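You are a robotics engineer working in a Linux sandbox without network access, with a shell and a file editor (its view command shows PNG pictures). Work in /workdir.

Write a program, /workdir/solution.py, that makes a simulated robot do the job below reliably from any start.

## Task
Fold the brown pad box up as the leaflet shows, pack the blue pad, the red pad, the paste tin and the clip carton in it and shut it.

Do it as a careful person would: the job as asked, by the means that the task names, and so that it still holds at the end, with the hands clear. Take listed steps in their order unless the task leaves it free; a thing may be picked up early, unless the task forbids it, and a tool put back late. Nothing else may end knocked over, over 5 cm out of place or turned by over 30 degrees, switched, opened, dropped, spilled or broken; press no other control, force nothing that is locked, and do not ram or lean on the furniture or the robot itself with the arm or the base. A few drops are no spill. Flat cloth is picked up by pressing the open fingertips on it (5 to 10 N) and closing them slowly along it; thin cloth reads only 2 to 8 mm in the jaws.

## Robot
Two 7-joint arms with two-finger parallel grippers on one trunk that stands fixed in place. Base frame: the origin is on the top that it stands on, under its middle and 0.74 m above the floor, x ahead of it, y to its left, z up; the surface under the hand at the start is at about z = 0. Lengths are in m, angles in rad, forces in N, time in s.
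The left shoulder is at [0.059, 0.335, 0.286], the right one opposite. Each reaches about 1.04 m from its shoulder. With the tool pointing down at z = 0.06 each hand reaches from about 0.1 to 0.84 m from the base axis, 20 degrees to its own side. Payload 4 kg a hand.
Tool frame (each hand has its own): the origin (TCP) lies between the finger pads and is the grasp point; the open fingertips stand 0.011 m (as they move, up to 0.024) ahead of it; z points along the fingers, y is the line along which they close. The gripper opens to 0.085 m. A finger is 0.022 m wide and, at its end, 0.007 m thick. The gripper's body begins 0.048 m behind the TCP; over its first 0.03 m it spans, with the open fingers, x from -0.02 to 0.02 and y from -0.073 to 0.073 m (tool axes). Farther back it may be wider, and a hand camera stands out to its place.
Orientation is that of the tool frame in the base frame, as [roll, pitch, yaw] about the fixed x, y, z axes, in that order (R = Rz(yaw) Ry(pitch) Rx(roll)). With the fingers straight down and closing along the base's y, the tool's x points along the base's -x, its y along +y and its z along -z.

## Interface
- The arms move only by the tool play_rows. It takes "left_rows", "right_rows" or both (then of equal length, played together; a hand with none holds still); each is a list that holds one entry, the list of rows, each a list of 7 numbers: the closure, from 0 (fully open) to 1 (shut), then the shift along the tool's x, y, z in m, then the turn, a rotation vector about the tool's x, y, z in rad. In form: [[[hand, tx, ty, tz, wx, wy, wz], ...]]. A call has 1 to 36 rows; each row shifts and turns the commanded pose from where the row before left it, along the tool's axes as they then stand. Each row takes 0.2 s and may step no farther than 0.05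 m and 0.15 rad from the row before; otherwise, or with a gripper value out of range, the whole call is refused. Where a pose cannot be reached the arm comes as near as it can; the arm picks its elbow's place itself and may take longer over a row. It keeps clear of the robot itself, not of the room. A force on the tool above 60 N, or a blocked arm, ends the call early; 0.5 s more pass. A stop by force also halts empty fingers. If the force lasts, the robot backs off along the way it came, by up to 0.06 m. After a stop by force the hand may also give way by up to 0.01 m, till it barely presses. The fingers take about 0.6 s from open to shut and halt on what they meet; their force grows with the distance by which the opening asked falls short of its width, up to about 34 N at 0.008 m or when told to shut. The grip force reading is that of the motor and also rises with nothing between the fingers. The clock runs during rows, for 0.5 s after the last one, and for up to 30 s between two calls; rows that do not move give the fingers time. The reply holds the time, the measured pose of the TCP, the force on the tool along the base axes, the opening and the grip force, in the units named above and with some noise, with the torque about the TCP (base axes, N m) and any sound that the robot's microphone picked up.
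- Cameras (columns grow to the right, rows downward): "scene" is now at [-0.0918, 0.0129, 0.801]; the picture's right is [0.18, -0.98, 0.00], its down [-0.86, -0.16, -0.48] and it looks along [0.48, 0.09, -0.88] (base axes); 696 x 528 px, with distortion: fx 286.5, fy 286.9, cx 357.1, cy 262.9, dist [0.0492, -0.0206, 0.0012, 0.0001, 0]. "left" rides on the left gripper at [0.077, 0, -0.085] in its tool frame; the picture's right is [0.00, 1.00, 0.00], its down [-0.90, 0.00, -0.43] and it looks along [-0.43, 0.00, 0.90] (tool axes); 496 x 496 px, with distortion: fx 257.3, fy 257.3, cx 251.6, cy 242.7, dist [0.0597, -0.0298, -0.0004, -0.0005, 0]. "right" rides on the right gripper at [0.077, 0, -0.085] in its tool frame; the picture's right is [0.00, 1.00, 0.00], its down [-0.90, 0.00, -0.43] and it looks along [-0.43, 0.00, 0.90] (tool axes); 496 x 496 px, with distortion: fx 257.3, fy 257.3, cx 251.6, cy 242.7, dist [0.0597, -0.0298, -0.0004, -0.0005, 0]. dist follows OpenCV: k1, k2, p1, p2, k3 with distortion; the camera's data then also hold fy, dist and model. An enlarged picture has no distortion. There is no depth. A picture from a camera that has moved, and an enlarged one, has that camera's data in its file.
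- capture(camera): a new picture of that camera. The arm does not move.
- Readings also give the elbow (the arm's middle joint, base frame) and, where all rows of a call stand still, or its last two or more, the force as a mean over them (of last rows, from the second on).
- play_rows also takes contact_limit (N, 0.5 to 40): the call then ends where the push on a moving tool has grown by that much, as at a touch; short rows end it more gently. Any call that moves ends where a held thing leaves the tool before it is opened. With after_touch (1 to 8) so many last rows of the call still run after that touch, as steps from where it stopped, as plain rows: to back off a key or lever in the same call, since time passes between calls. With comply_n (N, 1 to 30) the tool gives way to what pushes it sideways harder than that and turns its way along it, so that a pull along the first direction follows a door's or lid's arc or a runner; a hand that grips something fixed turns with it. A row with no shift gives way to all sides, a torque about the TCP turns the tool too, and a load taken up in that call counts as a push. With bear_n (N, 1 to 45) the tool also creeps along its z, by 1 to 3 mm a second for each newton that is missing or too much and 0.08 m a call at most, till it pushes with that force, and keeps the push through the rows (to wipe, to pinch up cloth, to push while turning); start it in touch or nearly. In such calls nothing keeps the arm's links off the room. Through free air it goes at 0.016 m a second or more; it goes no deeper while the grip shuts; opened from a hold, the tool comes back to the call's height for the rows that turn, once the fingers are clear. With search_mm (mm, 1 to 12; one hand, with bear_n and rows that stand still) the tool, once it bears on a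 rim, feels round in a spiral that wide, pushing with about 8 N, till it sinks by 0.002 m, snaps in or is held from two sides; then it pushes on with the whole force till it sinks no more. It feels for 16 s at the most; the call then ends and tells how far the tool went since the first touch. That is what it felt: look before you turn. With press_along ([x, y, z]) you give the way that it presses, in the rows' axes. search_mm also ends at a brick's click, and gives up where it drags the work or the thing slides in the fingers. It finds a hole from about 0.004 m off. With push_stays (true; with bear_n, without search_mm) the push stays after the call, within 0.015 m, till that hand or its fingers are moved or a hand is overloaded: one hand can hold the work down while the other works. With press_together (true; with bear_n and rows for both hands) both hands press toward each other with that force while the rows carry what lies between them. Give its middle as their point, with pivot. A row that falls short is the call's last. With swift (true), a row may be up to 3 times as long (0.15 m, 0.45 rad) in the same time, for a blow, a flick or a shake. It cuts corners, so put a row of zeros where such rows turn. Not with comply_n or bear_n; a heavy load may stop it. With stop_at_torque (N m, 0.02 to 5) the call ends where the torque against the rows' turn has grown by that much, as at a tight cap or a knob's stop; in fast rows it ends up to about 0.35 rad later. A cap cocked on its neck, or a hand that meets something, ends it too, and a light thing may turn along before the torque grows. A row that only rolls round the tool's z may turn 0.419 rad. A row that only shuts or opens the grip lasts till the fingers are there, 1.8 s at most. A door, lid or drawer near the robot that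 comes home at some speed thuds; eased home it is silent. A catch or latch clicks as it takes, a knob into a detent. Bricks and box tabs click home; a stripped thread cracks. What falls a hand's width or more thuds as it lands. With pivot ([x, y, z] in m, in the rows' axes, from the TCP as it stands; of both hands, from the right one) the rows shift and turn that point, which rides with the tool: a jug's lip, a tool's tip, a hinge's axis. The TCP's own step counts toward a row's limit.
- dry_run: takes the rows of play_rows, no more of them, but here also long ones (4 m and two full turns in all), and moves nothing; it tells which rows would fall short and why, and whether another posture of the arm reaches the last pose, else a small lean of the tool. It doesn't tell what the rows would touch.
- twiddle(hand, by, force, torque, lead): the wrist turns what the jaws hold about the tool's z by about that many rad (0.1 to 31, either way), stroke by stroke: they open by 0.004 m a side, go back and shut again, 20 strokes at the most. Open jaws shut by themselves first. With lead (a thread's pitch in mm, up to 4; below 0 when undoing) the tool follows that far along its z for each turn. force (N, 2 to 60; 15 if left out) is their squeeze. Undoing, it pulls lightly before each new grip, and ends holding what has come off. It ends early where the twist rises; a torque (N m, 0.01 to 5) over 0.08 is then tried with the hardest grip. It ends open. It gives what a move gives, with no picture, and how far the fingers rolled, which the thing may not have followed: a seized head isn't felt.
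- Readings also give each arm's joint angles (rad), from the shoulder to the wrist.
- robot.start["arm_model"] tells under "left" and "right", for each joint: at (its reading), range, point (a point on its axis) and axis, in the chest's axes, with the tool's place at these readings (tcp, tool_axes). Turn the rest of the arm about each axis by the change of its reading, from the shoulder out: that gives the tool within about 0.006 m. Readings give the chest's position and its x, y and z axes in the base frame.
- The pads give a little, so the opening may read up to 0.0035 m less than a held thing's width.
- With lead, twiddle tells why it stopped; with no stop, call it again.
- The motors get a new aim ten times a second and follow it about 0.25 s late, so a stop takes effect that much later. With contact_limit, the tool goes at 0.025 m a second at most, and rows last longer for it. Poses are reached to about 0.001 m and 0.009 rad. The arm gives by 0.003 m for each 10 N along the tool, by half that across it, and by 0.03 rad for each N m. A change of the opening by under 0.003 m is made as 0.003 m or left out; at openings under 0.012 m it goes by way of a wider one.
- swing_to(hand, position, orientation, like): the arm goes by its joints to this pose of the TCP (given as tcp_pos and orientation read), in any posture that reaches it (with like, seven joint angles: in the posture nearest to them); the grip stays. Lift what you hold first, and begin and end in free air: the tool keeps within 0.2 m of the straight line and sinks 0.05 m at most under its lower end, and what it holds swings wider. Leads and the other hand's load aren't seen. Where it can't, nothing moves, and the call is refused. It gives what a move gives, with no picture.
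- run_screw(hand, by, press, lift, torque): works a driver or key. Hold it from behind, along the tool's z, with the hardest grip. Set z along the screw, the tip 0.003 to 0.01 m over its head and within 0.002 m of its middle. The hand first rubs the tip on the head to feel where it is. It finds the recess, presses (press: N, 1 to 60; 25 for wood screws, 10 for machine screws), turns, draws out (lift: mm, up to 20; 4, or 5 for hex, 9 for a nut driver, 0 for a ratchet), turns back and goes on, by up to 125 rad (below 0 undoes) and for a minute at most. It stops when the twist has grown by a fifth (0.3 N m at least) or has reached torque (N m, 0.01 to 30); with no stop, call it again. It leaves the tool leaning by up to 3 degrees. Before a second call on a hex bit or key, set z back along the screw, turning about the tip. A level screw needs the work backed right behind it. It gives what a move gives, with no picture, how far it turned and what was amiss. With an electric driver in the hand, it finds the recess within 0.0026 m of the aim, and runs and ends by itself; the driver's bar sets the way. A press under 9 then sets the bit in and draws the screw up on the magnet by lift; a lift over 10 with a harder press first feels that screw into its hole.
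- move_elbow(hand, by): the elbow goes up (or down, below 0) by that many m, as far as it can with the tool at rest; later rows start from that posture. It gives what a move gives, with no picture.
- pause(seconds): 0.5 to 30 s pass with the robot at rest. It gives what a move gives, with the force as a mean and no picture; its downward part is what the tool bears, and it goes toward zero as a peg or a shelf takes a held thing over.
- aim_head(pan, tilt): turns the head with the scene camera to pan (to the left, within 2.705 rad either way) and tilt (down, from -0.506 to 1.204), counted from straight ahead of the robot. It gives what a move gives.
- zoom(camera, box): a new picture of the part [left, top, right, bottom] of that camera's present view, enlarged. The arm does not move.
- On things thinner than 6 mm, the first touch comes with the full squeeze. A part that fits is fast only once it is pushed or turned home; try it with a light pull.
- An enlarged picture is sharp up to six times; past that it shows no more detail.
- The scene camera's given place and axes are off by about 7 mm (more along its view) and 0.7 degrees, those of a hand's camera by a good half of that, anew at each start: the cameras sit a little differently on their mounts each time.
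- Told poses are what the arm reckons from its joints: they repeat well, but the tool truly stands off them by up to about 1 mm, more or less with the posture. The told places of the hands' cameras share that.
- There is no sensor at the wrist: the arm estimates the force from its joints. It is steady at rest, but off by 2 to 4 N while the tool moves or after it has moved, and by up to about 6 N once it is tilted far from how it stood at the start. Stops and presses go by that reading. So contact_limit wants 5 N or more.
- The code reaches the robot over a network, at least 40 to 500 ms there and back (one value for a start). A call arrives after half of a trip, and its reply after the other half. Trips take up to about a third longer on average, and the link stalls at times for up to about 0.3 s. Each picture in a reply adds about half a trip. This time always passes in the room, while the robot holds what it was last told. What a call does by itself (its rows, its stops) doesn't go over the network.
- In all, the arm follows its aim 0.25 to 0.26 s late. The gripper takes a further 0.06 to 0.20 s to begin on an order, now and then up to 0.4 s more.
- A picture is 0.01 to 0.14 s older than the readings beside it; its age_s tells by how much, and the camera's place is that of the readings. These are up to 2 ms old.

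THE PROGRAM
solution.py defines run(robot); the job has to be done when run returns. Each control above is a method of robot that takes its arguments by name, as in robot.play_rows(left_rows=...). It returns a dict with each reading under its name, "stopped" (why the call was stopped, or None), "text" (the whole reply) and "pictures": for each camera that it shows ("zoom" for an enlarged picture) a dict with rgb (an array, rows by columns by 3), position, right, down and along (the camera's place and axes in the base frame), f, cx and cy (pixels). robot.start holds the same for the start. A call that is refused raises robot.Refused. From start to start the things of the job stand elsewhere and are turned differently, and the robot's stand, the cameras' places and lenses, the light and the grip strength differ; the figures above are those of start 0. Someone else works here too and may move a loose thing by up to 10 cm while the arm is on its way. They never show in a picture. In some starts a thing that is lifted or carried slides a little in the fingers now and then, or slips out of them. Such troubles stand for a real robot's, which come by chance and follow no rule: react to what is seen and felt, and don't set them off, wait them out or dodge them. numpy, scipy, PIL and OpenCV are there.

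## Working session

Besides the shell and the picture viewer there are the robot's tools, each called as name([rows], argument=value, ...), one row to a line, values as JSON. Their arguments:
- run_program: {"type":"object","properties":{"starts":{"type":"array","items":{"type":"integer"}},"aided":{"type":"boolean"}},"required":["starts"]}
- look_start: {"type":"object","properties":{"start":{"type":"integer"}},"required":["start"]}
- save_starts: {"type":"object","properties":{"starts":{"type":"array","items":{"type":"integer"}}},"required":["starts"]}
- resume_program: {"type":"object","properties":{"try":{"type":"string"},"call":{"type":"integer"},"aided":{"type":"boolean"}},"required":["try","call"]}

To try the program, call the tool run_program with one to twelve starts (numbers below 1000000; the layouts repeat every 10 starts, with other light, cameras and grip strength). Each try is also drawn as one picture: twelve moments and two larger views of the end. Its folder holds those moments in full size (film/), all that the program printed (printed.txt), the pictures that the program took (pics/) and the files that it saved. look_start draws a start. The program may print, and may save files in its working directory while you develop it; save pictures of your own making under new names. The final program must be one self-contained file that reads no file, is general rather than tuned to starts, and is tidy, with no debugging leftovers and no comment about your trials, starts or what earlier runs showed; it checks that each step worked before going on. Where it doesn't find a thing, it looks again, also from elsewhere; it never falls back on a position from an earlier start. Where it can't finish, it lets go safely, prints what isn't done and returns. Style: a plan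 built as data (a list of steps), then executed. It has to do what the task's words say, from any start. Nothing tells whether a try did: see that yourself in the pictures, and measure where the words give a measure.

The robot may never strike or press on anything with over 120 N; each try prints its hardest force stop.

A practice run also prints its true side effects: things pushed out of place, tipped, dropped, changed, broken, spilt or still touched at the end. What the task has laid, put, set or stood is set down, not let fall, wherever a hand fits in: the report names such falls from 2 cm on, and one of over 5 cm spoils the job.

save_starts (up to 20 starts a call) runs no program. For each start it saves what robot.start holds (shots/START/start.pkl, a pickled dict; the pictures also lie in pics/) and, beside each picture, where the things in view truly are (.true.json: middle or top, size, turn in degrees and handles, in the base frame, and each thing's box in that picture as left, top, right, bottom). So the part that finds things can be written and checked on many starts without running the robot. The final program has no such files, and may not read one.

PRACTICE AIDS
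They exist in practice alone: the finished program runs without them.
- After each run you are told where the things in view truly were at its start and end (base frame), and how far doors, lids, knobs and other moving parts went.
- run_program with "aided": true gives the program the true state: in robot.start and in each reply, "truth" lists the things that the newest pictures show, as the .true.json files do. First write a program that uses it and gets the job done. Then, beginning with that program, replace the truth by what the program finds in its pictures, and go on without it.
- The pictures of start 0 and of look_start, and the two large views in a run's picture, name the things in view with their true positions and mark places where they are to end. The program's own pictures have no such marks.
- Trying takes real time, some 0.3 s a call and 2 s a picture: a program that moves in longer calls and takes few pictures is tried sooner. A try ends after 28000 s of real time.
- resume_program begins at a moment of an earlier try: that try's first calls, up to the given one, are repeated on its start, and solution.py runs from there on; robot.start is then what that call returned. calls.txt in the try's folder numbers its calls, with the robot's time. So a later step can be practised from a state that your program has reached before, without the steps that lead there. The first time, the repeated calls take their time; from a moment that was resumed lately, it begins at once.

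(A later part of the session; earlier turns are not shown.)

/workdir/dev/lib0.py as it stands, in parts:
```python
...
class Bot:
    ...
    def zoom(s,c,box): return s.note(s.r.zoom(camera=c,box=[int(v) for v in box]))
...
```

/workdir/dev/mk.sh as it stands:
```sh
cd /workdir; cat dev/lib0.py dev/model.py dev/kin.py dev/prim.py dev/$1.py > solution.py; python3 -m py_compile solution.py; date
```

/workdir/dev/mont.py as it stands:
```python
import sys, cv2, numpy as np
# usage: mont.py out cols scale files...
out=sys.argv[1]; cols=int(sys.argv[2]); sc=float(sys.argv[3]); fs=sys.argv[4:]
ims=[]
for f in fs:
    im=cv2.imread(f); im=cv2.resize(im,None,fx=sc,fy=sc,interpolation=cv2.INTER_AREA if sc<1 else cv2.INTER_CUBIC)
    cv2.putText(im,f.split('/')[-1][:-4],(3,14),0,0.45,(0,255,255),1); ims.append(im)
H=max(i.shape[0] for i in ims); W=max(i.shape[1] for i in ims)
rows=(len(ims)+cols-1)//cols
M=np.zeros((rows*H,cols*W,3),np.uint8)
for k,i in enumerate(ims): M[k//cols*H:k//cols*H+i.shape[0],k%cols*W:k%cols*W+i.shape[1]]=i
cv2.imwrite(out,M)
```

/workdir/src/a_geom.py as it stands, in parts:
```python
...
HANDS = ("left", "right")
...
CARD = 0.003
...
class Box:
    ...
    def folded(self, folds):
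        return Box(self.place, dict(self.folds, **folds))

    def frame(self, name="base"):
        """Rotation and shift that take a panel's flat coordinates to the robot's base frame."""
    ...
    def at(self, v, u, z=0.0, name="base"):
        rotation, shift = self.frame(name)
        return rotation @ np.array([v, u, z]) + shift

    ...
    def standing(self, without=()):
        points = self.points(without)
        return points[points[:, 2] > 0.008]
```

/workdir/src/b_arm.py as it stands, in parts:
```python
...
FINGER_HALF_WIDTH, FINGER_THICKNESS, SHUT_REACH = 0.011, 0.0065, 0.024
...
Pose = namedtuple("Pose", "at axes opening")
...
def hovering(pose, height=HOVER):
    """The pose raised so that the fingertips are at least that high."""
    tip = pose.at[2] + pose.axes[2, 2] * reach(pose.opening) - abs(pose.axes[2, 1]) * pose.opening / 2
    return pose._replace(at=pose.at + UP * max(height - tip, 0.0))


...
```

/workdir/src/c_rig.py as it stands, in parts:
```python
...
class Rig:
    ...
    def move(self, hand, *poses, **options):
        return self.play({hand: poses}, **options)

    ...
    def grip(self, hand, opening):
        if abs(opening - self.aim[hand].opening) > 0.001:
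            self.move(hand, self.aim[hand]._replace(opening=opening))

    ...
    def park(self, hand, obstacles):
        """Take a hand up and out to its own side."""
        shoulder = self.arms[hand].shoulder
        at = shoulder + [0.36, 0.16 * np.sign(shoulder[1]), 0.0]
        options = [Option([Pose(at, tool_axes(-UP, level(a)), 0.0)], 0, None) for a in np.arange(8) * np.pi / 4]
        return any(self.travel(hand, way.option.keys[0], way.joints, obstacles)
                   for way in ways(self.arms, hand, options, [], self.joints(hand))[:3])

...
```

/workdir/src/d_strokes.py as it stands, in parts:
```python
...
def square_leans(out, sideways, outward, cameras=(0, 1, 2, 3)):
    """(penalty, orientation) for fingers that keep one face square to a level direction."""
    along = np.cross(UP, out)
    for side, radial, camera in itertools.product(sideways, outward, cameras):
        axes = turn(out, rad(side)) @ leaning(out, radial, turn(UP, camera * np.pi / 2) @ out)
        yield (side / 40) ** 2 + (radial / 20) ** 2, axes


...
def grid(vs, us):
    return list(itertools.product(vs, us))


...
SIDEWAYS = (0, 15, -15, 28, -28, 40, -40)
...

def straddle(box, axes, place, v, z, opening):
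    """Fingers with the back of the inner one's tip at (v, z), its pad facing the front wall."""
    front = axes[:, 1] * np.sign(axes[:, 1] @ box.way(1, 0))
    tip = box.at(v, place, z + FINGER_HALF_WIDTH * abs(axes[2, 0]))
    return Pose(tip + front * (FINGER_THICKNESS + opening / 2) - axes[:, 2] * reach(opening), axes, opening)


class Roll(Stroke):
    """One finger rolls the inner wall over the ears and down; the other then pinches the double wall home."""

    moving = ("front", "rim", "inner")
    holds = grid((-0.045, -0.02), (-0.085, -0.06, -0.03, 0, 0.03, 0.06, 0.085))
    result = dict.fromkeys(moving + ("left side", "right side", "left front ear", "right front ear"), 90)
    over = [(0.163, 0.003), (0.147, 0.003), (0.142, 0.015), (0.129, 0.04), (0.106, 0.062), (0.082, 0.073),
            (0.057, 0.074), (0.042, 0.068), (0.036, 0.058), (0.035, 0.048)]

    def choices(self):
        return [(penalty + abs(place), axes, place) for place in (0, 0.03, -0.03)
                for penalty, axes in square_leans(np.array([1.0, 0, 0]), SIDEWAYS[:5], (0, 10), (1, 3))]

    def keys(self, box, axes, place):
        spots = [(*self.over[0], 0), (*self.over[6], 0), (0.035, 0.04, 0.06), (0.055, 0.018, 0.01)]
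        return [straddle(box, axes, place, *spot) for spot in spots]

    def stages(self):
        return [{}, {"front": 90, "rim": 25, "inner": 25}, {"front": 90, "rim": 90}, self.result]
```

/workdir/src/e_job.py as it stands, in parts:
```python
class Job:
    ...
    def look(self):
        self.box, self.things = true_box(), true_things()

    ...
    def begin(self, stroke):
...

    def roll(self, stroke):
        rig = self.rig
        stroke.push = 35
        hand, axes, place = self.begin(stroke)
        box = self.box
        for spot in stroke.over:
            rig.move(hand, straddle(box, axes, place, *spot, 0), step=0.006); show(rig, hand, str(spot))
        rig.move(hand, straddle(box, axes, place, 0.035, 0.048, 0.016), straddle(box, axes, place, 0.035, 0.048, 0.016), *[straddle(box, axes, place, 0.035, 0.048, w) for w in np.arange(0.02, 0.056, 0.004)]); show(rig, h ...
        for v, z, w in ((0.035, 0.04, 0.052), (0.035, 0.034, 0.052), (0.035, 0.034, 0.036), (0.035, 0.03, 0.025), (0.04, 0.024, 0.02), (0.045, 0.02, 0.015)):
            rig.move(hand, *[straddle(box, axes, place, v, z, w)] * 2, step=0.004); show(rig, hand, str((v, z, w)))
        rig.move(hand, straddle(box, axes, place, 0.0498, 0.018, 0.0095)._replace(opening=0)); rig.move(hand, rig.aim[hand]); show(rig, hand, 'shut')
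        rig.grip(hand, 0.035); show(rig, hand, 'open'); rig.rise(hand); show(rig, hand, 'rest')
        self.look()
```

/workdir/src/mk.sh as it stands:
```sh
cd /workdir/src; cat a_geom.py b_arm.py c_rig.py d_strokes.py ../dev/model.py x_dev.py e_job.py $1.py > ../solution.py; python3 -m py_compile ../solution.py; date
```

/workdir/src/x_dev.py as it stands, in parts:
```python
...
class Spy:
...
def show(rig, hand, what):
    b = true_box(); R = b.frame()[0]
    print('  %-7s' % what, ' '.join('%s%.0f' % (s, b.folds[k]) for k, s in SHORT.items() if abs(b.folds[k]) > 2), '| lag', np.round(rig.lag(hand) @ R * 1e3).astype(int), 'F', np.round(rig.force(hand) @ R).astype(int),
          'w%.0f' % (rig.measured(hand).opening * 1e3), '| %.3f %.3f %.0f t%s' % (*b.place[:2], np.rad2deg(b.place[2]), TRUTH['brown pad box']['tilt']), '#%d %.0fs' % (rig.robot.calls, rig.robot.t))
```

View /workdir/start0/pics/000_scene.png

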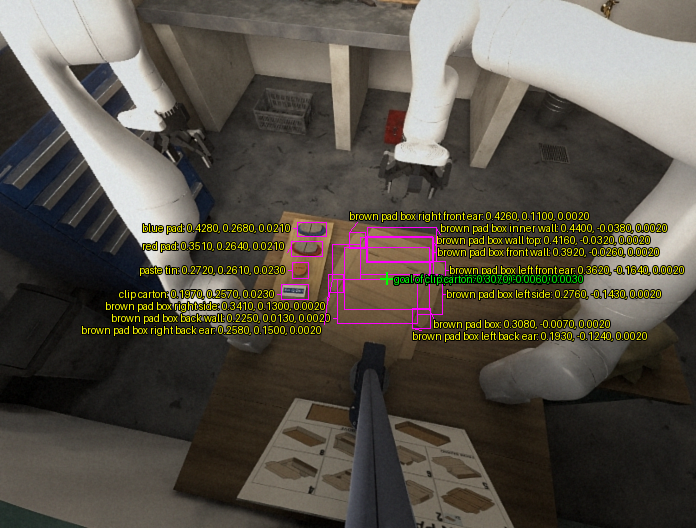

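```bash
cd /workdir; tail -42 runs/022_start0/printed.txt | cut -c1-190; sed -n 80,125p runs/022_start0/calls.txt | cut -c1-150
```

```text
  touch   lS56 rS56 lfe67 rfe72 lbe67 rbe67 | lag [5 2 1] F [10  2  0] w0 | 0.312 -0.006 -11 t0 #84 164s
  lifted  R7 lS56 rS56 lfe67 rfe72 lbe67 rbe67 | lag [-1  0 -2] F [-2 -1 -1] w0 | 0.311 -0.005 -11 t0 #85 167s
  free    R7 lS56 rS56 lfe67 rfe72 lbe67 rbe67 | lag [0 1 0] F [0 1 1] w0 | 0.311 -0.005 -11 t0 #86 169s
  mid     R38 I16 lS56 rS56 lfe67 rfe72 lbe67 rbe67 | lag [11  3  8] F [14  4 10] w0 | 0.309 -0.004 -11 t0 #87 170s
  over    F6 R130 I10 lS56 rS56 lfe88 rfe88 lbe67 rbe67 | lag [2 0 2] F [3 0 3] w0 | 0.309 -0.004 -10 t0 #88 172s
  rest    R66 I3 lS56 rS56 lfe67 rfe73 lbe67 rbe67 | lag [-1  0  0] F [ 0  0 -1] w0 | 0.309 -0.004 -10 t0 #90 174s
Roll front plan 1.2s ['0.2', '0.3', '0.3', '0.3']
   right z[ 0.  0. -1.] x[0. 1. 0.] -0.07 c0.1 left z[ 0.  0. -1.] x[1. 0. 0.] (-0.045, 0.085) c0.1
  (0.132, 0.06) R66 I3 lS56 rS56 lfe67 rfe73 lbe67 rbe67 | lag [0 0 0] F [ 0 -1  1] w70 | 0.309 -0.004 -10 t0 #99 190s
  (0.11, 0.06) R66 I3 lS56 rS56 lfe67 rfe73 lbe67 rbe67 | lag [0 0 0] F [ 0 -1  0] w70 | 0.309 -0.004 -10 t0 #100 191s
  (0.09, 0.061) R66 I3 lS56 rS56 lfe67 rfe73 lbe67 rbe67 | lag [ 0 -1  0] F [ 0 -1 -1] w70 | 0.309 -0.004 -10 t0 #101 192s
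  (0.07, 0.062) R66 I3 lS56 rS56 lfe67 rfe73 lbe67 rbe67 | lag [0 0 0] F [ 0 -2 -1] w70 | 0.309 -0.004 -10 t0 #102 193s
  (0.055, 0.061) R66 I3 lS56 rS56 lfe67 rfe73 lbe67 rbe67 | lag [0 0 0] F [ 0  0 -1] w70 | 0.309 -0.004 -10 t0 #103 194s
  (0.044, 0.056) R66 I3 lS56 rS56 lfe67 rfe73 lbe67 rbe67 | lag [0 0 1] F [ 0 -1 -1] w70 | 0.309 -0.004 -10 t0 #104 195s
  (0.037, 0.05) R66 I3 lS56 rS56 lfe67 rfe73 lbe67 rbe67 | lag [0 0 0] F [ 0 -1  0] w70 | 0.309 -0.004 -10 t0 #105 196s
  (0.035, 0.04) R66 I3 lS56 rS56 lfe67 rfe73 lbe67 rbe67 | lag [0 0 1] F [ 0 -1  0] w70 | 0.309 -0.004 -10 t0 #106 196s
  (0.035, 0.03) R66 I3 lS56 rS56 lfe67 rfe73 lbe67 rbe67 | lag [0 0 0] F [ 0 -1 -2] w70 | 0.309 -0.004 -10 t0 #107 197s
  w0.050  R66 I3 lS56 rS56 lfe67 rfe73 lbe67 rbe67 | lag [0 0 0] F [ 0 -1  0] w50 | 0.309 -0.004 -10 t0 #108 199s
  w0.031  R66 I3 lS56 rS56 lfe67 rfe86 lbe67 rbe67 | lag [0 0 0] F [ 1 -1 -1] w32 | 0.309 -0.004 -9 t0 #109 200s
  w0.025  R66 I3 lS56 rS56 lfe67 rfe87 lbe67 rbe67 | lag [0 0 0] F [ 0 -1  0] w25 | 0.309 -0.004 -9 t0 #110 201s
  w0.019  R66 I3 lS56 rS56 lfe67 rfe87 lbe67 rbe67 | lag [0 0 0] F [0 0 0] w19 | 0.309 -0.004 -9 t0 #111 202s
  w0.013  R66 I3 lS56 rS56 lfe67 rfe87 lbe67 rbe67 | lag [-1  0  0] F [0 0 1] w13 | 0.309 -0.004 -9 t0 #112 203s
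  shut    R66 I3 lS56 rS56 lfe67 rfe90 lbe67 rbe67 | lag [0 0 0] F [-1  1  0] w3 | 0.309 -0.004 -9 t0 #114 206s
  open    R66 I3 lS56 rS56 lfe67 rfe73 lbe67 rbe67 | lag [0 0 0] F [-1  1  0] w36 | 0.309 -0.004 -9 t0 #115 207s
  rest    R66 I3 lS56 rS56 lfe67 rfe73 lbe67 rbe67 | lag [0 0 1] F [0 0 0] w36 | 0.309 -0.004 -9 t0 #116 208s
Traceback (most recent call last):
  File "solution.py", line 923, in run
    for h in HANDS: job.rig.park(h, job.box.standing())
                    ~~~~~~~~~~~~^^^^^^^^^^^^^^^^^^^^^^^
  File "solution.py", line 529, in park
    for way in ways(self.arms, hand, options, [], self.joints(hand))[:3])
               ~~~~^^^^^^^^^^^^^^^^^^^^^^^^^^^^^^^^^^^^^^^^^^^^^^^^^
  File "solution.py", line 335, in ways
    + np.maximum(np.abs(np.diff(joints, axis=-2)).max((-1, -2)) - 0.8, 0))
                 ~~~~~~~~~~~~~~~~~~~~~~~~~~~~~~~~~~~~^^^^^^^^^^
ValueError: zero-size array to reduction operation maximum which has no identity
80 127.8 s play_rows
81 128.9 s play_rows
82 129.8 s play_rows
83 133.8 s play_rows
84 135.3 s play_rows
85 136.7 s play_rows
86 139.0 s play_rows
87 142.0 s swing_to
88 145.6 s swing_to
89 149.4 s swing_to
90 154.7 s swing_to
91 156.4 s swing_to
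92 157.3 s play_rows
93 157.5 s dry_run
94 157.8 s dry_run
95 159.3 s play_rows
96 160.7 s play_rows
97 161.6 s play_rows
98 164.0 s play_rows
99 167.3 s play_rows
100 168.6 s play_rows
101 170.3 s play_rows
102 171.8 s play_rows
103 173.2 s play_rows
104 174.3 s play_rows
105 176.7 s play_rows
106 178.6 s swing_to
107 181.0 s swing_to
108 183.2 s swing_to
109 184.7 s play_rows
110 184.9 s dry_run
111 185.1 s dry_run
112 186.7 s play_rows
113 187.8 s play_rows
114 188.7 s play_rows
115 189.8 s play_rows
116 190.7 s play_rows
117 191.7 s play_rows
118 192.6 s play_rows
119 193.6 s play_rows
120 194.6 s play_rows
121 195.6 s play_rows
122 196.5 s play_rows
123 197.4 s play_rows
124 198.6 s play_rows
125 199.8 s play_rows
```

```bash
cd /workdir/src; python3 - <<'E'
s=open('d_strokes.py').read()
s=s.replace('''def straddle(''','''class Raise(Stroke):
    """Pinch the standing inner wall and draw the front wall up by it."""

    moving = ("front", "rim", "inner")
    holds = grid((-0.02, 0.005, 0.025), (-0.085, -0.06, -0.03, 0, 0.03, 0.06, 0.085))
    result = {"front": 48, "rim": 55}
    over = 100

    def choices(self):
        return [(penalty, axes, place) for place in (0, 0.03, -0.03, 0.06, -0.06)
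                for penalty, axes in square_leans(np.array([1.0, 0, 0]), SIDEWAYS[:5], (0,), (1, 3))]

    def twist(self, place, spots):
        return ((spots[:, 1] - place) / 0.12) ** 2 + (0.025 - spots[:, 0]) * 8

    @staticmethod
    def folds(front):
        return {"front": front, "rim": 85 - 0.75 * front, "inner": 5}

    def pinching(self, box, axes, place, front, opening=0.0):
        start, now = (box.folded(self.folds(angle)) for angle in (0, front))
        axes = now.frame("inner")[0] @ start.frame("inner")[0].T @ axes
        return Pose(now.at(0.137, place, CARD / 2, "inner") - axes[:, 2] * SHUT_REACH, axes, opening)

    def keys(self, box, axes, place):
        return [self.pinching(box, axes, place, 0, 0.045)] + [self.pinching(box, axes, place, a) for a in (50, self.over)]

    def stages(self):
        return [self.folds(a) for a in (0, 50, self.over)]


def straddle(''')
s=s.replace('''    over = [(0.163, 0.003), (0.147, 0.003), (0.142, 0.015), (0.129, 0.04), (0.106, 0.062), (0.082, 0.073),
            (0.057, 0.074), (0.042, 0.068), (0.036, 0.058), (0.035, 0.048)]
''','''    over = [(0.115, 0.02), (0.085, 0.025), (0.067, 0.03), (0.065, 0.04), (0.061, 0.05), (0.052, 0.053), (0.042, 0.052), (0.035, 0.048)]
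''')
s=s.replace("(*self.over[0], 0), (*self.over[6], 0)","(*self.over[0], 0), (*self.over[3], 0)")
open('d_strokes.py','w').write(s)
s=open('e_job.py').read()
s=s.replace('''    def roll(self''','''    def lift_front(self, stroke):
        rig = self.rig
        stroke.push = 35
        hand, axes, place = self.begin(stroke)
        box = self.box
        rig.move(hand, stroke.pinching(box, axes, place, 0, 0.045)); show(rig, hand, 'round')
        rig.move(hand, *[stroke.pinching(box, axes, place, 0, w) for w in (0.03, 0.015, 0.005, 0, 0, 0)]); show(rig, hand, 'pinched')
        for part in np.linspace(0, stroke.over, 13)[1:].reshape(4, 3):
            rig.move(hand, *[stroke.pinching(box, axes, place, a) for a in part]); show(rig, hand, 'F%d' % part[-1])
        rig.move(hand, *[stroke.pinching(box, axes, place, a) for a in (90, 80, 70, 60)]); show(rig, hand, 'back')
        rig.grip(hand, 0.04); show(rig, hand, 'open')
        rig.move(hand, hovering(rig.aim[hand], 0.11)); show(rig, hand, 'rest')
        self.look()

    def roll(self''')
open('e_job.py','w').write(s)
E
cat > m2.py <<'E'
def run(robot):
    robot = Spy(robot); robot.capture(camera='scene'); robot.capture(camera='left'); robot.capture(camera='right')
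    job = Job(robot)
    job.lift_front(Raise())
    robot.zoom(camera='scene', box=[310,200,460,340])
    job.roll(Roll())
    for h in HANDS: job.rig.park(h, job.box.standing())
    robot.zoom(camera='scene', box=[310,200,460,340])
E
sh mk.sh m2
```

```text
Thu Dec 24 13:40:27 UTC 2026
```

resume_program(try="022_start0", call=105, aided=true)

```text
start 0: the program ran to its end; ended at 272 s after 56 calls; force stops 0; side effects: none; picture: runs/025_start0/film.png
truly, at the start (base frame, m): brown pad box middle [0.308, -0.007, 0.002], turned 77.0 degrees; blue pad middle [0.428, 0.268, 0.021], turned 95.0 degrees; brown pad box inside top [0.307, -0.006, 0.003], turned 77.0 degrees; red pad middle [0.351, 0.264, 0.021], turned 90.0 degrees; paste tin middle [0.272, 0.261, 0.023], turned 101.0 degrees; clip carton middle [0.197, 0.257, 0.023], turned 97.0 degrees; brown pad box front wall middle [0.392, -0.026, 0.002], turned to -0.0 degrees (shut 90.0, open 0.0); brown pad box wall top middle [0.416, -0.032, 0.002], turned to -0.0 degrees (shut 90.0, open 0.0); brown pad box inner wall middle [0.44, -0.038, 0.002], turned to -0.0 degrees (shut 90.0, open 0.0); brown pad box right front ear middle [0.426, 0.11, 0.002], turned to -0.0 degrees (shut 90.0, open 0.0); brown pad box left front ear middle [0.362, -0.164, 0.002], turned to -0.0 degrees (shut 90.0, open 0.0); brown pad box right side middle [0.341, 0.13, 0.002], turned to 0.0 degrees (shut 90.0, open 0.0); brown pad box back wall middle [0.225, 0.013, 0.002], turned to -0.0 degrees (shut 90.0, open 0.0); brown pad box left side middle [0.276, -0.143, 0.002], turned to 0.0 degrees (shut 90.0, open 0.0); brown pad box right back ear middle [0.258, 0.15, 0.002], turned to 0.0 degrees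 (shut 90.0, open 0.0); brown pad box left back ear middle [0.193, -0.124, 0.002], turned to 0.0 degrees (shut 90.0, open 0.0)
truly, at the end (base frame, m): brown pad box middle [0.31, -0.004, 0.002], turned 79.0 degrees; blue pad middle [0.428, 0.268, 0.021], turned 94.0 degrees; brown pad box inside top [0.308, -0.004, 0.003], turned 79.0 degrees; red pad middle [0.351, 0.264, 0.021], turned 89.0 degrees; paste tin middle [0.272, 0.261, 0.023], turned 100.0 degrees; clip carton middle [0.197, 0.258, 0.023], turned 96.0 degrees; beige shorts middle [0.222, -0.629, 0.036], its own corners (two of the hem, then the upper outer ends) [[0.272, -0.641, 0.001], [0.266, -0.524, 0.001], [0.156, -0.511, 0.004], [0.134, -0.66, 0.002]], the middle of its top edge [0.202, -0.553, 0.001], 17% lying open; pad kit board middle [0.312, 0.263, 0.006], turned 92.0 degrees
truly, parts that move: brown pad box front wall turns from 90 (shut) to 0 (open) degrees: -0 at the start, -0 to 101.3 on the way, 53.4 at the end; brown pad box wall top turns from 90 (shut) to 0 (open) degrees: -0 at the start, -0 to 85.4 on the way, 67.1 at the end; brown pad box inner wall turns from 90 (shut) to 0 (open) degrees: -0 at the start, -4.4 to 2.9 on the way, 0.4 at the end; brown pad box right front ear turns from 90 (shut) to 0 (open) degrees: -0 at the start, -0 to 133.9 on the way, 74 at the end; brown pad box left front ear turns from 90 (shut) to 0 (open) degrees: -0 at the start, -0 to 134.1 on the way, 74.2 at the end; brown pad box right side turns from 90 (shut) to 0 (open) degrees: 0 at the start, 0 to 73 on the way, 62.6 at the end; brown pad box back wall turns from 90 (shut) to 0 (open) degrees: -0 at the start, -0 to 0.3 on the way, 0.1 at the end; brown pad box left side turns from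 90 (shut) to 0 (open) degrees: 0 at the start, 0 to 71.7 on the way, 62.2 at the end
0 -0.005 -11 t0 #21 209s
Roll front plan 1.5s ['0.5', '0.5', '0.5', '0.6']
   left z[ 0.  0. -1.] x[-0. -1.  0.] 0.03 c0.1 right z[ 0.26 -0.   -0.97] x[-0. -1. -0.] (-0.045, -0.03) c0.2
  held    F45 R52 lS56 rS56 lfe67 rfe72 lbe66 rbe69 | lag [ 0  0 13] F [-3 -7 33] w0 | 0.310 -0.005 -11 t0 #32 225s
  (0.115, 0.02) F42 R63 lS56 rS56 lfe67 rfe72 lbe66 rbe69 | lag [0 0 0] F [0 0 1] w0 | 0.310 -0.005 -11 t0 #33 229s
  (0.085, 0.025) F64 R62 lS56 rS56 lfe85 rfe85 lbe66 rbe69 | lag [5 0 4] F [4 1 4] w0 | 0.310 -0.005 -11 t0 #34 231s
  (0.067, 0.03) F91 R53 lS58 rS57 lfe113 rfe113 lbe66 rbe69 | lag [4 0 4] F [5 2 5] w0 | 0.310 -0.005 -11 t0 #35 232s
  (0.065, 0.04) F90 R50 lS58 rS58 lfe110 rfe110 lbe66 rbe69 | lag [2 0 1] F [4 1 0] w0 | 0.310 -0.005 -11 t0 #36 234s
  (0.061, 0.05) F84 R53 lS59 rS58 lfe100 rfe101 lbe66 rbe69 | lag [1 0 1] F [5 0 1] w0 | 0.310 -0.005 -11 t0 #37 235s
  (0.052, 0.053) F87 R54 lS59 rS58 lfe107 rfe107 lbe66 rbe69 | lag [2 0 1] F [ 3 -3  1] w0 | 0.310 -0.005 -11 t0 #38 236s
  (0.042, 0.052) F95 R55 lS63 rS62 lfe121 rfe121 lbe66 rbe69 | lag [2 0 1] F [3 2 2] w0 | 0.310 -0.005 -11 t0 #39 237s
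  (0.035, 0.048) F101 R57 lS68 rS67 lfe134 rfe134 lbe66 rbe69 | lag [2 0 3] F [6 0 5] w0 | 0.310 -0.005 -11 t0 #40 238s
  opened  F83 R71 lS66 rS66 lfe113 rfe113 lbe66 rbe69 | lag [0 0 2] F [ 0 -1  7] w54 | 0.310 -0.005 -11 t0 #41 241s
  (0.035, 0.04, 0.052) F72 R82 I2 lS69 rS68 lfe106 rfe107 lbe66 rbe69 | lag [0 0 2] F [0 3 5] w56 | 0.310 -0.005 -11 t0 #42 243s
  (0.035, 0.034, 0.052) F67 R84 I2 lS69 rS68 lfe101 rfe102 lbe66 rbe69 | lag [0 0 2] F [-1 -2  7] w57 | 0.310 -0.005 -11 t0 #43 244s
  (0.035, 0.034, 0.036) F76 R80 lS70 rS69 lfe110 rfe111 lbe66 rbe69 | lag [1 0 3] F [2 0 4] w40 | 0.310 -0.005 -11 t0 #44 246s
  (0.035, 0.03, 0.025) F89 R71 lS72 rS70 lfe120 rfe121 lbe66 rbe69 | lag [ 3 -1  4] F [4 0 7] w29 | 0.310 -0.005 -11 t0 #45 248s
  (0.04, 0.024, 0.02) F88 R72 lS71 rS70 lfe118 rfe119 lbe66 rbe69 | lag [ 2 -1  8] F [-1  0 15] w28 | 0.310 -0.005 -11 t0 #46 249s
  (0.045, 0.02, 0.015) F83 R79 lS72 rS71 lfe115 rfe116 lbe66 rbe69 | lag [ 3 -1 11] F [ 1  2 22] w28 | 0.310 -0.004 -11 t0 #47 250s
  shut    F78 R84 I-2 lS73 rS72 lfe112 rfe113 lbe66 rbe69 | lag [ 4 -1 12] F [ 4  2 23] w28 | 0.310 -0.004 -11 t0 #49 252s
  open    F83 R73 lS71 rS70 lfe111 rfe112 lbe66 rbe69 | lag [ 6 -1 16] F [3 2 4] w38 | 0.310 -0.004 -11 t0 #50 256s
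  rest    F54 R67 lS71 rS62 lfe74 rfe74 lbe66 rbe69 | lag [0 0 0] F [-1 -1 -2] w35 | 0.310 -0.004 -11 t0 #51 257s
```

```bash
cd /workdir; head -16 runs/025_start0/printed.txt; ls runs/025_start0/pics runs/025_start0/film; python3 dev/mont.py /tmp/m.png 2 0.8 runs/025_start0/pics/*zoom.png
```

```text
Raise front plan 1.8s ['1.7', '1.7', '1.7', '1.8']
   right z[ 0.  0. -1.] x[-0. -1.  0.] 0 c0.4 left z[-0.   -0.26 -0.97] x[ 1. -0.  0.] (-0.02, 0.085) c0.4
   swing off like by 0.16 [ 0.269  0.021 -0.024  2.07  -1.239 -0.141  0.499] [ 0.112  0.027 -0.186  2.064 -1.263 -0.147  0.525]
  held    R68 lS56 rS55 lfe67 rfe72 lbe66 rbe69 | lag [ 0  0 12] F [-5  2 33] w0 | 0.310 -0.005 -11 t0 #12 196s
  round   R68 lS56 rS55 lfe67 rfe72 lbe66 rbe69 | lag [0 0 0] F [-1  0  0] w46 | 0.310 -0.005 -11 t0 #13 197s
  pinched R85 I3 lS56 rS55 lfe67 rfe72 lbe66 rbe69 | lag [ 0 -1  0] F [ 0 -2  0] w3 | 0.310 -0.005 -11 t0 #14 200s
  F25     F24 R70 lS56 rS55 lfe67 rfe72 lbe66 rbe69 | lag [ 0 -1 -2] F [-1 -2 -6] w3 | 0.310 -0.005 -11 t0 #15 201s
  F50     F49 R54 lS56 rS55 lfe67 rfe72 lbe66 rbe69 | lag [ 0  0 -2] F [ 1 -3 -8] w3 | 0.310 -0.005 -11 t0 #16 202s
  F75     F71 R41 I-2 lS56 rS55 lfe81 rfe81 lbe66 rbe69 | lag [ 2  0 -2] F [ 5 -3 -6] w3 | 0.310 -0.005 -11 t0 #17 203s
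  F100    F93 R28 I-4 lS56 rS56 lfe102 rfe102 lbe66 rbe69 | lag [ 3 -1 -1] F [ 6 -3 -7] w3 | 0.309 -0.005 -11 t0 #18 205s
  back    F60 R46 lS56 rS56 lfe72 rfe72 lbe66 rbe69 | lag [ 0 -1 -1] F [ 1 -3 -4] w3 | 0.310 -0.005 -11 t0 #19 206s
  open    F45 R52 lS56 rS56 lfe67 rfe72 lbe66 rbe69 | lag [ 0 -1 -1] F [ 1 -1  0] w41 | 0.310 -0.005 -11 t0 #20 208s
  rest    F45 R52 lS56 rS56 lfe67 rfe72 lbe66 rbe69 | lag [ 0 -1  0] F [ 0 -2 -2] w41 | 0.310 -0.005 -11 t0 #21 209s
Roll front plan 1.5s ['0.5', '0.5', '0.5', '0.6']
   left z[ 0.  0. -1.] x[-0. -1.  0.] 0.03 c0.1 right z[ 0.26 -0.   -0.97] x[-0. -1. -0.] (-0.045, -0.03) c0.2
  held    F45 R52 lS56 rS56 lfe67 rfe72 lbe66 rbe69 | lag [ 0  0 13] F [-3 -7 33] w0 | 0.310 -0.005 -11 t0 #32 225s
runs/025_start0/film:
00_171s.png
01_175s.png
02_185s.png
03_195s.png
04_206s.png
05_217s.png
06_217s.png
07_229s.png
08_241s.png
09_256s.png
10_272s.png
11_272s.png

runs/025_start0/pics:
133_scene.json
133_scene.png
134_left.json
134_left.png
135_right.json
135_right.png
157_zoom.json
157_zoom.png
196_zoom.json
196_zoom.png
```

View /workdir/runs/025_start0/film.png

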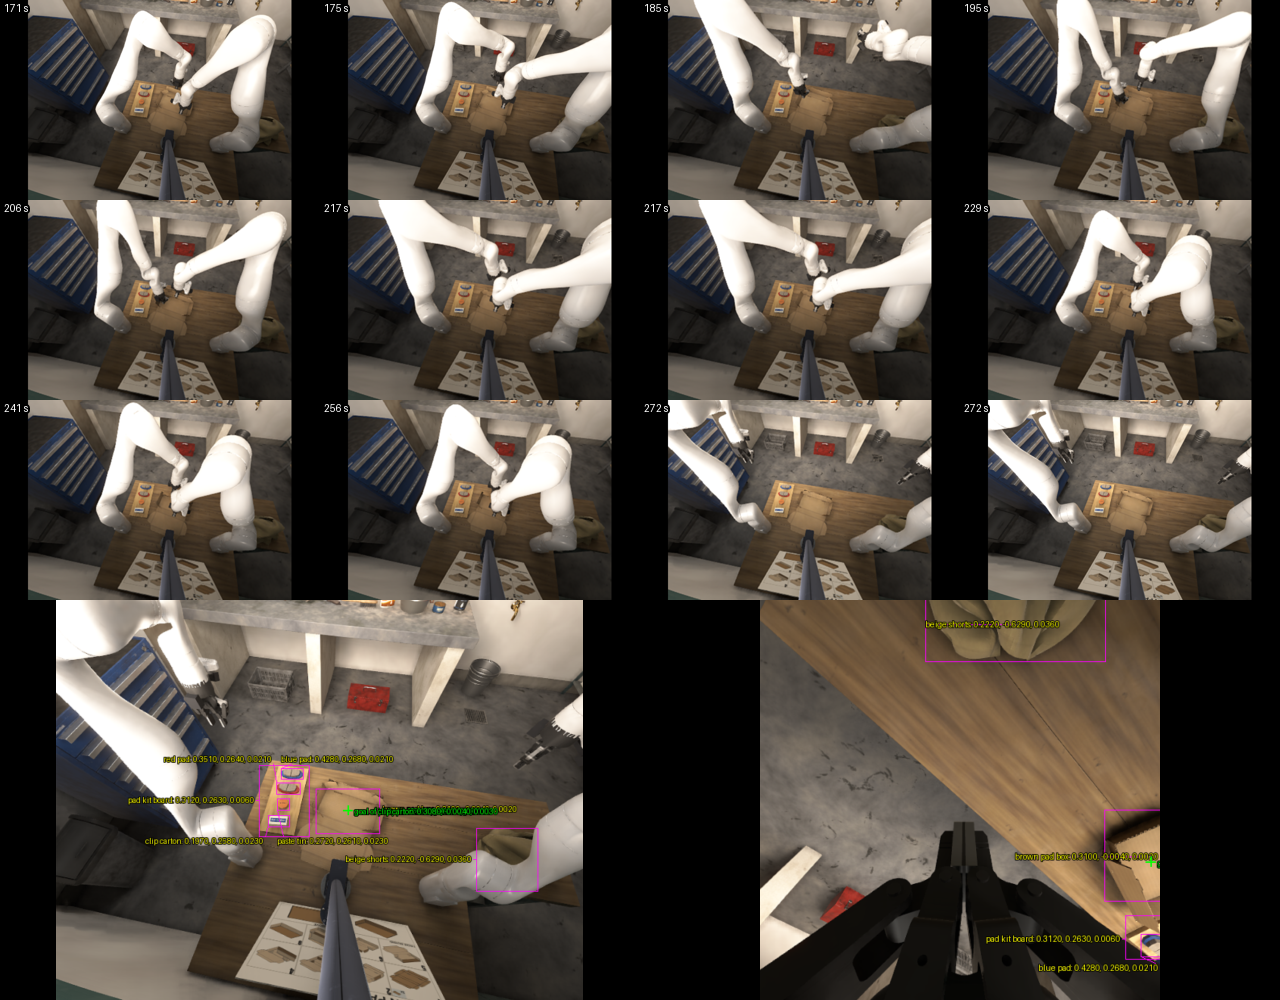

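View /tmp/m.png

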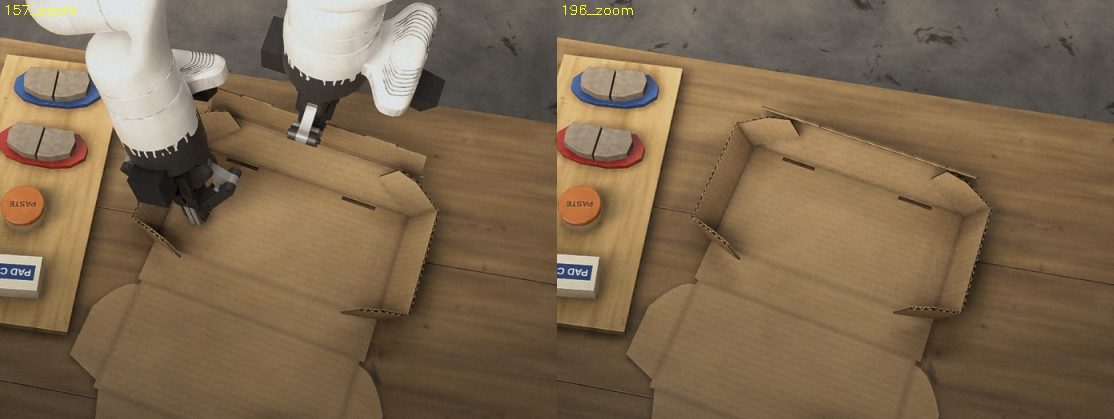

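```bash
cd /workdir; sed -n 104,150p runs/025_start0/calls.txt | tr '\n' ';'
cd src; cat > m3.py <<'E'
def run(robot):
    robot = Spy(robot); robot.capture(camera='scene'); robot.capture(camera='left'); robot.capture(camera='right')
    job = Job(robot); rig = job.rig
    stroke = Roll(); stroke.push = 35
    hand, axes, place = job.begin(stroke)
    box = job.box
    for spot in [(0.115, 0.02), (0.085, 0.025), (0.069, 0.03), (0.066, 0.045), (0.056, 0.055), (0.04, 0.056), (0.028, 0.054), (0.022, 0.048), (0.02, 0.042), (0.02, 0.036), (0.02, 0.030), (0.023, 0.024), (0.028, 0.018), (0.033, 0.013), (0.038, 0.009), (0.043, 0.008), (0.047, 0.008)]:
        rig.move(hand, straddle(box, axes, place, *spot, 0), step=0.006); show(rig, hand, str(spot))
    robot.zoom(camera='scene', box=[310,200,460,340])
    for spot in [(0.035, 0.008), (0.02, 0.02), (0.0, 0.04), (-0.0, 0.1)]:
        rig.move(hand, straddle(box, axes, place, *spot, 0), step=0.006); show(rig, hand, str(spot))
    for h in HANDS: job.rig.park(h, job.box.standing())
    robot.zoom(camera='scene', box=[310,200,460,340])
E
sh mk.sh m3
```

```text
104 172.2 s play_rows;105 174.6 s play_rows;106 174.8 s capture;107 175.2 s capture;108 175.6 s capture;109 180.2 s swing_to;110 184.9 s swing_to;111 189.9 s swing_to;112 191.2 s play_rows;113 191.4 s dry_run;114 191.7 s dry_run;115 193.2 s play_rows;116 194.6 s play_rows;117 195.7 s play_rows;118 196.8 s play_rows;119 199.5 s play_rows;120 200.8 s play_rows;121 202.1 s play_rows;122 203.4 s play_rows;123 204.7 s play_rows;124 206.2 s play_rows;125 208.0 s play_rows;126 209.1 s play_rows;127 209.4 s zoom;128 212.3 s play_rows;129 214.7 s swing_to;130 217.2 s swing_to;131 219.6 s swing_to;132 220.9 s play_rows;133 221.2 s dry_run;134 221.4 s dry_run;135 222.9 s play_rows;136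 224.2 s play_rows;137 225.4 s play_rows;138 228.9 s play_rows;139 230.9 s play_rows;140 232.4 s play_rows;141 233.5 s play_rows;142 234.7 s play_rows;143 235.8 s play_rows;144 236.9 s play_rows;145 238.1 s play_rows;146 241.1 s play_rows;147 242.9 s play_rows;148 244.3 s play_rows;149 245.8 s play_rows;150 247.7 s play_rows;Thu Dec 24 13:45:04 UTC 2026
```

resume_program(try="025_start0", call=126, aided=true)

```text
start 0: the program ran to its end; ended at 276 s after 40 calls; force stops 6, the hardest at 72 N; side effects: none; picture: runs/026_start0/film.png
truly, at the start (base frame, m): brown pad box middle [0.308, -0.007, 0.002], turned 77.0 degrees; blue pad middle [0.428, 0.268, 0.021], turned 95.0 degrees; brown pad box inside top [0.307, -0.006, 0.003], turned 77.0 degrees; red pad middle [0.351, 0.264, 0.021], turned 90.0 degrees; paste tin middle [0.272, 0.261, 0.023], turned 101.0 degrees; clip carton middle [0.197, 0.257, 0.023], turned 97.0 degrees; brown pad box front wall middle [0.392, -0.026, 0.002], turned to -0.0 degrees (shut 90.0, open 0.0); brown pad box wall top middle [0.416, -0.032, 0.002], turned to -0.0 degrees (shut 90.0, open 0.0); brown pad box inner wall middle [0.44, -0.038, 0.002], turned to -0.0 degrees (shut 90.0, open 0.0); brown pad box right front ear middle [0.426, 0.11, 0.002], turned to -0.0 degrees (shut 90.0, open 0.0); brown pad box left front ear middle [0.362, -0.164, 0.002], turned to -0.0 degrees (shut 90.0, open 0.0); brown pad box right side middle [0.341, 0.13, 0.002], turned to 0.0 degrees (shut 90.0, open 0.0); brown pad box back wall middle [0.225, 0.013, 0.002], turned to -0.0 degrees (shut 90.0, open 0.0); brown pad box left side middle [0.276, -0.143, 0.002], turned to 0.0 degrees (shut 90.0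, open 0.0); brown pad box right back ear middle [0.258, 0.15, 0.002], turned to 0.0 degrees (shut 90.0, open 0.0); brown pad box left back ear middle [0.193, -0.124, 0.002], turned to 0.0 degrees (shut 90.0, open 0.0)
truly, at the end (base frame, m): brown pad box middle [0.304, -0.004, 0.002], turned 80.0 degrees; blue pad middle [0.428, 0.268, 0.021], turned 94.0 degrees; brown pad box inside top [0.303, -0.004, 0.003], turned 80.0 degrees; red pad middle [0.351, 0.264, 0.021], turned 89.0 degrees; paste tin middle [0.272, 0.261, 0.023], turned 100.0 degrees; clip carton middle [0.197, 0.258, 0.023], turned 96.0 degrees; beige shorts middle [0.222, -0.629, 0.036], its own corners (two of the hem, then the upper outer ends) [[0.272, -0.641, 0.001], [0.266, -0.524, 0.001], [0.156, -0.511, 0.004], [0.134, -0.66, 0.002]], the middle of its top edge [0.202, -0.553, 0.001], 17% lying open; pad kit board middle [0.312, 0.263, 0.006], turned 92.0 degrees
truly, parts that move: brown pad box front wall turns from 90 (shut) to 0 (open) degrees: -0 at the start, -0 to 103.1 on the way, 58.7 at the end; brown pad box wall top turns from 90 (shut) to 0 (open) degrees: -0 at the start, -0 to 96.6 on the way, 67.4 at the end; brown pad box inner wall turns from 90 (shut) to 0 (open) degrees: -0 at the start, -4.4 to 7.8 on the way, 1 at the end; brown pad box right front ear turns from 90 (shut) to 0 (open) degrees: -0 at the start, -0 to 147.7 on the way, 87.9 at the end; brown pad box left front ear turns from 90 (shut) to 0 (open) degrees: -0 at the start, -0 to 148 on the way, 88.3 at the end; brown pad box right side turns from 90 (shut) to 0 (open) degrees: 0 at the start, 0 to 92.4 on the way, 62.1 at the end; brown pad box back wall turns from 90 (shut) to 0 (open) degrees: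 -0 at the start, -0 to 0.3 on the way, 0.1 at the end; brown pad box left side turns from 90 (shut) to 0 (open) degrees: 0 at the start, 0 to 92.4 on the way, 62.1 at the end
.02, 0.036) F103 R61 I4 lS72 rS71 lfe145 rfe145 lbe66 rbe69 | lag [ 5  0 14] F [ 3  5 27] w0 | 0.310 -0.005 -11 t0 #23 241s
  (0.02, 0.03) F103 R62 I4 lS72 rS72 lfe146 rfe146 lbe66 rbe69 | lag [ 5  0 19] F [ 0  7 39] w0 | 0.310 -0.005 -11 t0 #24 242s
  (0.023, 0.024) F103 R64 I4 lS73 rS73 lfe148 rfe148 lbe66 rbe69 | lag [ 2  0 25] F [-5 10 53] w0 | 0.310 -0.005 -11 t0 #25 244s
   STOP stopped in row 2 (left hand): the force on the tool passed its limit at 65 N (the readings are from after the stop); the commanded pose is now the measured one
  (0.028, 0.018) F96 R69 I3 lS70 rS70 lfe138 rfe138 lbe66 rbe69 | lag [0 0 0] F [-2  2  9] w0 | 0.307 -0.005 -10 t0 #26 245s
   STOP stopped in row 7 (left hand): the force on the tool passed its limit at 69 N (the readings are from after the stop); the commanded pose is now the measured one
  (0.033, 0.013) F91 R80 lS75 rS75 lfe140 rfe140 lbe66 rbe69 | lag [0 0 0] F [-3  3  8] w0 | 0.307 -0.005 -10 t0 #27 247s
   STOP stopped in row 7 (left hand): the force on the tool passed its limit at 65 N (the readings are from after the stop); the commanded pose is now the measured one
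  (0.038, 0.009) F83 R91 lS81 rS81 lfe138 rfe138 lbe66 rbe69 | lag [0 0 0] F [-1  2 10] w0 | 0.307 -0.005 -10 t0 #28 249s
   STOP stopped in row 7 (left hand): the force on the tool passed its limit at 72 N (the readings are from after the stop); the commanded pose is now the measured one
  (0.043, 0.008) F78 R94 I3 lS84 rS84 lfe132 rfe133 lbe66 rbe68 | lag [0 0 0] F [0 2 9] w0 | 0.307 -0.005 -10 t0 #29 251s
   STOP stopped in row 6 (left hand): the force on the tool passed its limit at 71 N (the readings are from after the stop); the commanded pose is now the measured one
  (0.047, 0.008) F74 R96 I4 lS83 rS83 lfe125 rfe125 lbe66 rbe68 | lag [0 0 0] F [-3  1 10] w0 | 0.308 -0.005 -10 t0 #30 252s
   STOP stopped in row 6 (left hand): the force on the tool passed its limit at 68 N (the readings are from after the stop); the commanded pose is now the measured one
  (0.035, 0.008) F74 R97 I4 lS85 rS85 lfe123 rfe124 lbe66 rbe68 | lag [0 0 0] F [-2  3 12] w0 | 0.307 -0.005 -10 t0 #32 255s
  (0.02, 0.02) F79 R96 I8 lS92 rS92 lfe132 rfe133 lbe66 rbe68 | lag [ 8 -1 23] F [-2  9 56] w0 | 0.307 -0.005 -10 t0 #33 256s
  (0.0, 0.04) F82 R95 I4 lS90 rS90 lfe131 rfe132 lbe66 rbe68 | lag [ 1 -1 -2] F [-1 -1  6] w0 | 0.304 -0.004 -10 t0 #34 258s
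  (-0.0, 0.1) F59 R67 lS90 rS62 lfe88 rfe88 lbe66 rbe68 | lag [ 1 -1 -3] F [-1  1  0] w0 | 0.304 -0.004 -10 t0 #35 261s
```

```bash
cd /workdir; head -14 runs/026_start0/printed.txt | cut -c1-150; for r in 015_start4 016_start4 017_start0 018_start0 020_start0 021_start0; do echo == $r; grep -E "S1[2-9][0-9]|side.*1[3-9][0-9]" runs/$r/printed.txt | head -8 | cut -c1-200; done; grep -l "side" runs/0{05,06,07,08,09,10,11,12,13}*/printed.txt
```

```text
Roll front plan 1.2s ['0.5', '0.5', '0.5', '0.6']
   left z[ 0.  0. -1.] x[-0. -1.  0.] 0.03 c0.1 right z[ 0.26 -0.   -0.97] x[-0. -1. -0.] (-0.045, -0.03) c0.2
  held    F45 R52 lS56 rS56 lfe67 rfe72 lbe66 rbe69 | lag [ 0  0 13] F [-1 -6 32] w0 | 0.310 -0.005 -11 t0 #13 226s
  (0.115, 0.02) F42 R64 lS56 rS56 lfe67 rfe72 lbe66 rbe69 | lag [0 1 0] F [ 0 -1  1] w0 | 0.310 -0.005 -11 t0 #14 230s
  (0.085, 0.025) F64 R62 lS56 rS56 lfe85 rfe85 lbe66 rbe69 | lag [5 1 4] F [ 8 -2  7] w0 | 0.310 -0.005 -11 t0 #15 232s
  (0.069, 0.03) F88 R54 lS57 rS56 lfe109 rfe109 lbe66 rbe69 | lag [4 1 4] F [7 1 7] w0 | 0.310 -0.005 -11 t0 #16 233s
  (0.066, 0.045) F82 R53 lS58 rS57 lfe99 rfe99 lbe66 rbe69 | lag [1 0 1] F [ 3 -1  0] w0 | 0.310 -0.005 -11 t0 #17 234s
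  (0.056, 0.055) F82 R56 lS58 rS57 lfe100 rfe100 lbe66 rbe69 | lag [1 1 1] F [4 2 1] w0 | 0.310 -0.005 -11 t0 #18 235s
  (0.04, 0.056) F91 R58 lS61 rS60 lfe116 rfe117 lbe66 rbe69 | lag [2 1 1] F [3 0 2] w0 | 0.310 -0.005 -11 t0 #19 237s
  (0.028, 0.054) F99 R58 lS66 rS65 lfe130 rfe131 lbe66 rbe69 | lag [3 0 1] F [5 1 3] w0 | 0.310 -0.005 -11 t0 #20 238s
  (0.022, 0.048) F103 R58 lS70 rS69 lfe139 rfe140 lbe66 rbe69 | lag [4 0 4] F [6 0 8] w0 | 0.310 -0.005 -11 t0 #21 239s
  (0.02, 0.042) F103 R59 I4 lS71 rS70 lfe142 rfe143 lbe66 rbe69 | lag [5 0 9] F [ 7  4 16] w0 | 0.310 -0.005 -11 t0 #22 240s
  (0.02, 0.036) F103 R61 I4 lS72 rS71 lfe145 rfe145 lbe66 rbe69 | lag [ 5  0 14] F [ 3  5 27] w0 | 0.310 -0.005 -11 t0 #23 241s
  (0.02, 0.03) F103 R62 I4 lS72 rS72 lfe146 rfe146 lbe66 rbe69 | lag [ 5  0 19] F [ 0  7 39] w0 | 0.310 -0.005 -11 t0 #24 242s
== 015_start4
== 016_start4
== 017_start0
== 018_start0
== 020_start0
== 021_start0
runs/005_start4/printed.txt
runs/006_start4/printed.txt
runs/008_start4/printed.txt
runs/009_start4/printed.txt
runs/011_start4/printed.txt
```

```bash
cd /workdir; for r in 006_start4 008_start4 009_start4 011_start4; do echo == $r; grep -E "side" runs/$r/printed.txt | tail -22 | cut -c1-170; done | head -90; grep -hE "1[3-6][0-9]" runs/01[5-8]*/printed.txt | grep -iE "side|S[ =]" | head -20 | cut -c1-200
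```

```text
== 006_start4
right p[ 0.2689 -0.1853  0.0267] dp(mm)[0. 0. 0.] dR 0.000 F[-1.   2.3  2.6] w 0.0000 [-0.0001 -0.1674  0.0267] inner_wall=-0 wall_top=-0 front_wall=0 left_front_ear=0 ri
inner_wall=-0 wall_top=-0 front_wall=0 left_front_ear=0 right_front_ear=0 left_side=0 right_side=0 back_wall=0 left_back_ear=0 left_lid_wing=0 lid=-0 lid_flap=0 right_bac
inner_wall=-0 wall_top=-0 front_wall=0 left_front_ear=0 right_front_ear=-0 left_side=0 right_side=0 back_wall=0 left_back_ear=0 left_lid_wing=0 lid=-0 lid_flap=0 right_ba
== 008_start4
inner_wall=-0 wall_top=-0 front_wall=0 left_front_ear=0 right_front_ear=-0 left_side=12 right_side=12 back_wall=0 left_back_ear=0 right_back_ear=-0 right_lid_wing=-0 left
== 009_start4
inner_wall=-0 wall_top=-0 front_wall=0 left_front_ear=-0 right_front_ear=-0 left_side=17 right_side=0 back_wall=-0 left_back_ear=0 left_lid_wing=0 lid=0 right_back_ear=0 
inner_wall=-0 wall_top=-0 front_wall=0 left_front_ear=-0 right_front_ear=-0 left_side=17 right_side=0 back_wall=-0 left_back_ear=0 left_lid_wing=0 lid=0 right_back_ear=0 
== 011_start4
{'stopped': None, 'text': 'every row is in reach', 'every row is in reach': '', 'truth': [{'name': 'brown pad box', 'centre': [0.264, -0.018, 0.002], 'size': [0.238, 0.12
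inner_wall=-0 wall_top=-0 front_wall=0 left_front_ear=-0 right_front_ear=-0 left_side=0 right_side=0 back_wall=0 left_back_ear=0 right_back_ear=0 left_lid_wing=-0 lid=-0
inner_wall=-0 wall_top=-0 front_wall=0 left_front_ear=-0 right_front_ear=-0 left_side=0 right_side=0 back_wall=0 left_back_ear=0 right_back_ear=0 left_lid_wing=-0 lid=-0
inner_wall=-0 wall_top=-0 front_wall=0 left_front_ear=-0 right_front_ear=-0 left_side=0 right_side=0 back_wall=0 left_back_ear=0 right_back_ear=0 left_lid_wing=-0 lid=-0 
inner_wall=-0 wall_top=-0 front_wall=0 left_front_ear=-0 right_front_ear=-0 left_side=0 right_side=0 back_wall=0 left_back_ear=0 right_back_ear=0 left_lid_wing=-0 lid=-0 
swing right q [ 1.19  0.71  0.24  1.44 -0.17  1.04  2.01] room 0.152 lim 0.42 miss 0.0000
travel right 0 [ 1.17  0.75  0.18  1.34 -0.12  1.09  2.02] room 0.132 lim 0.48 miss 0.0000
```

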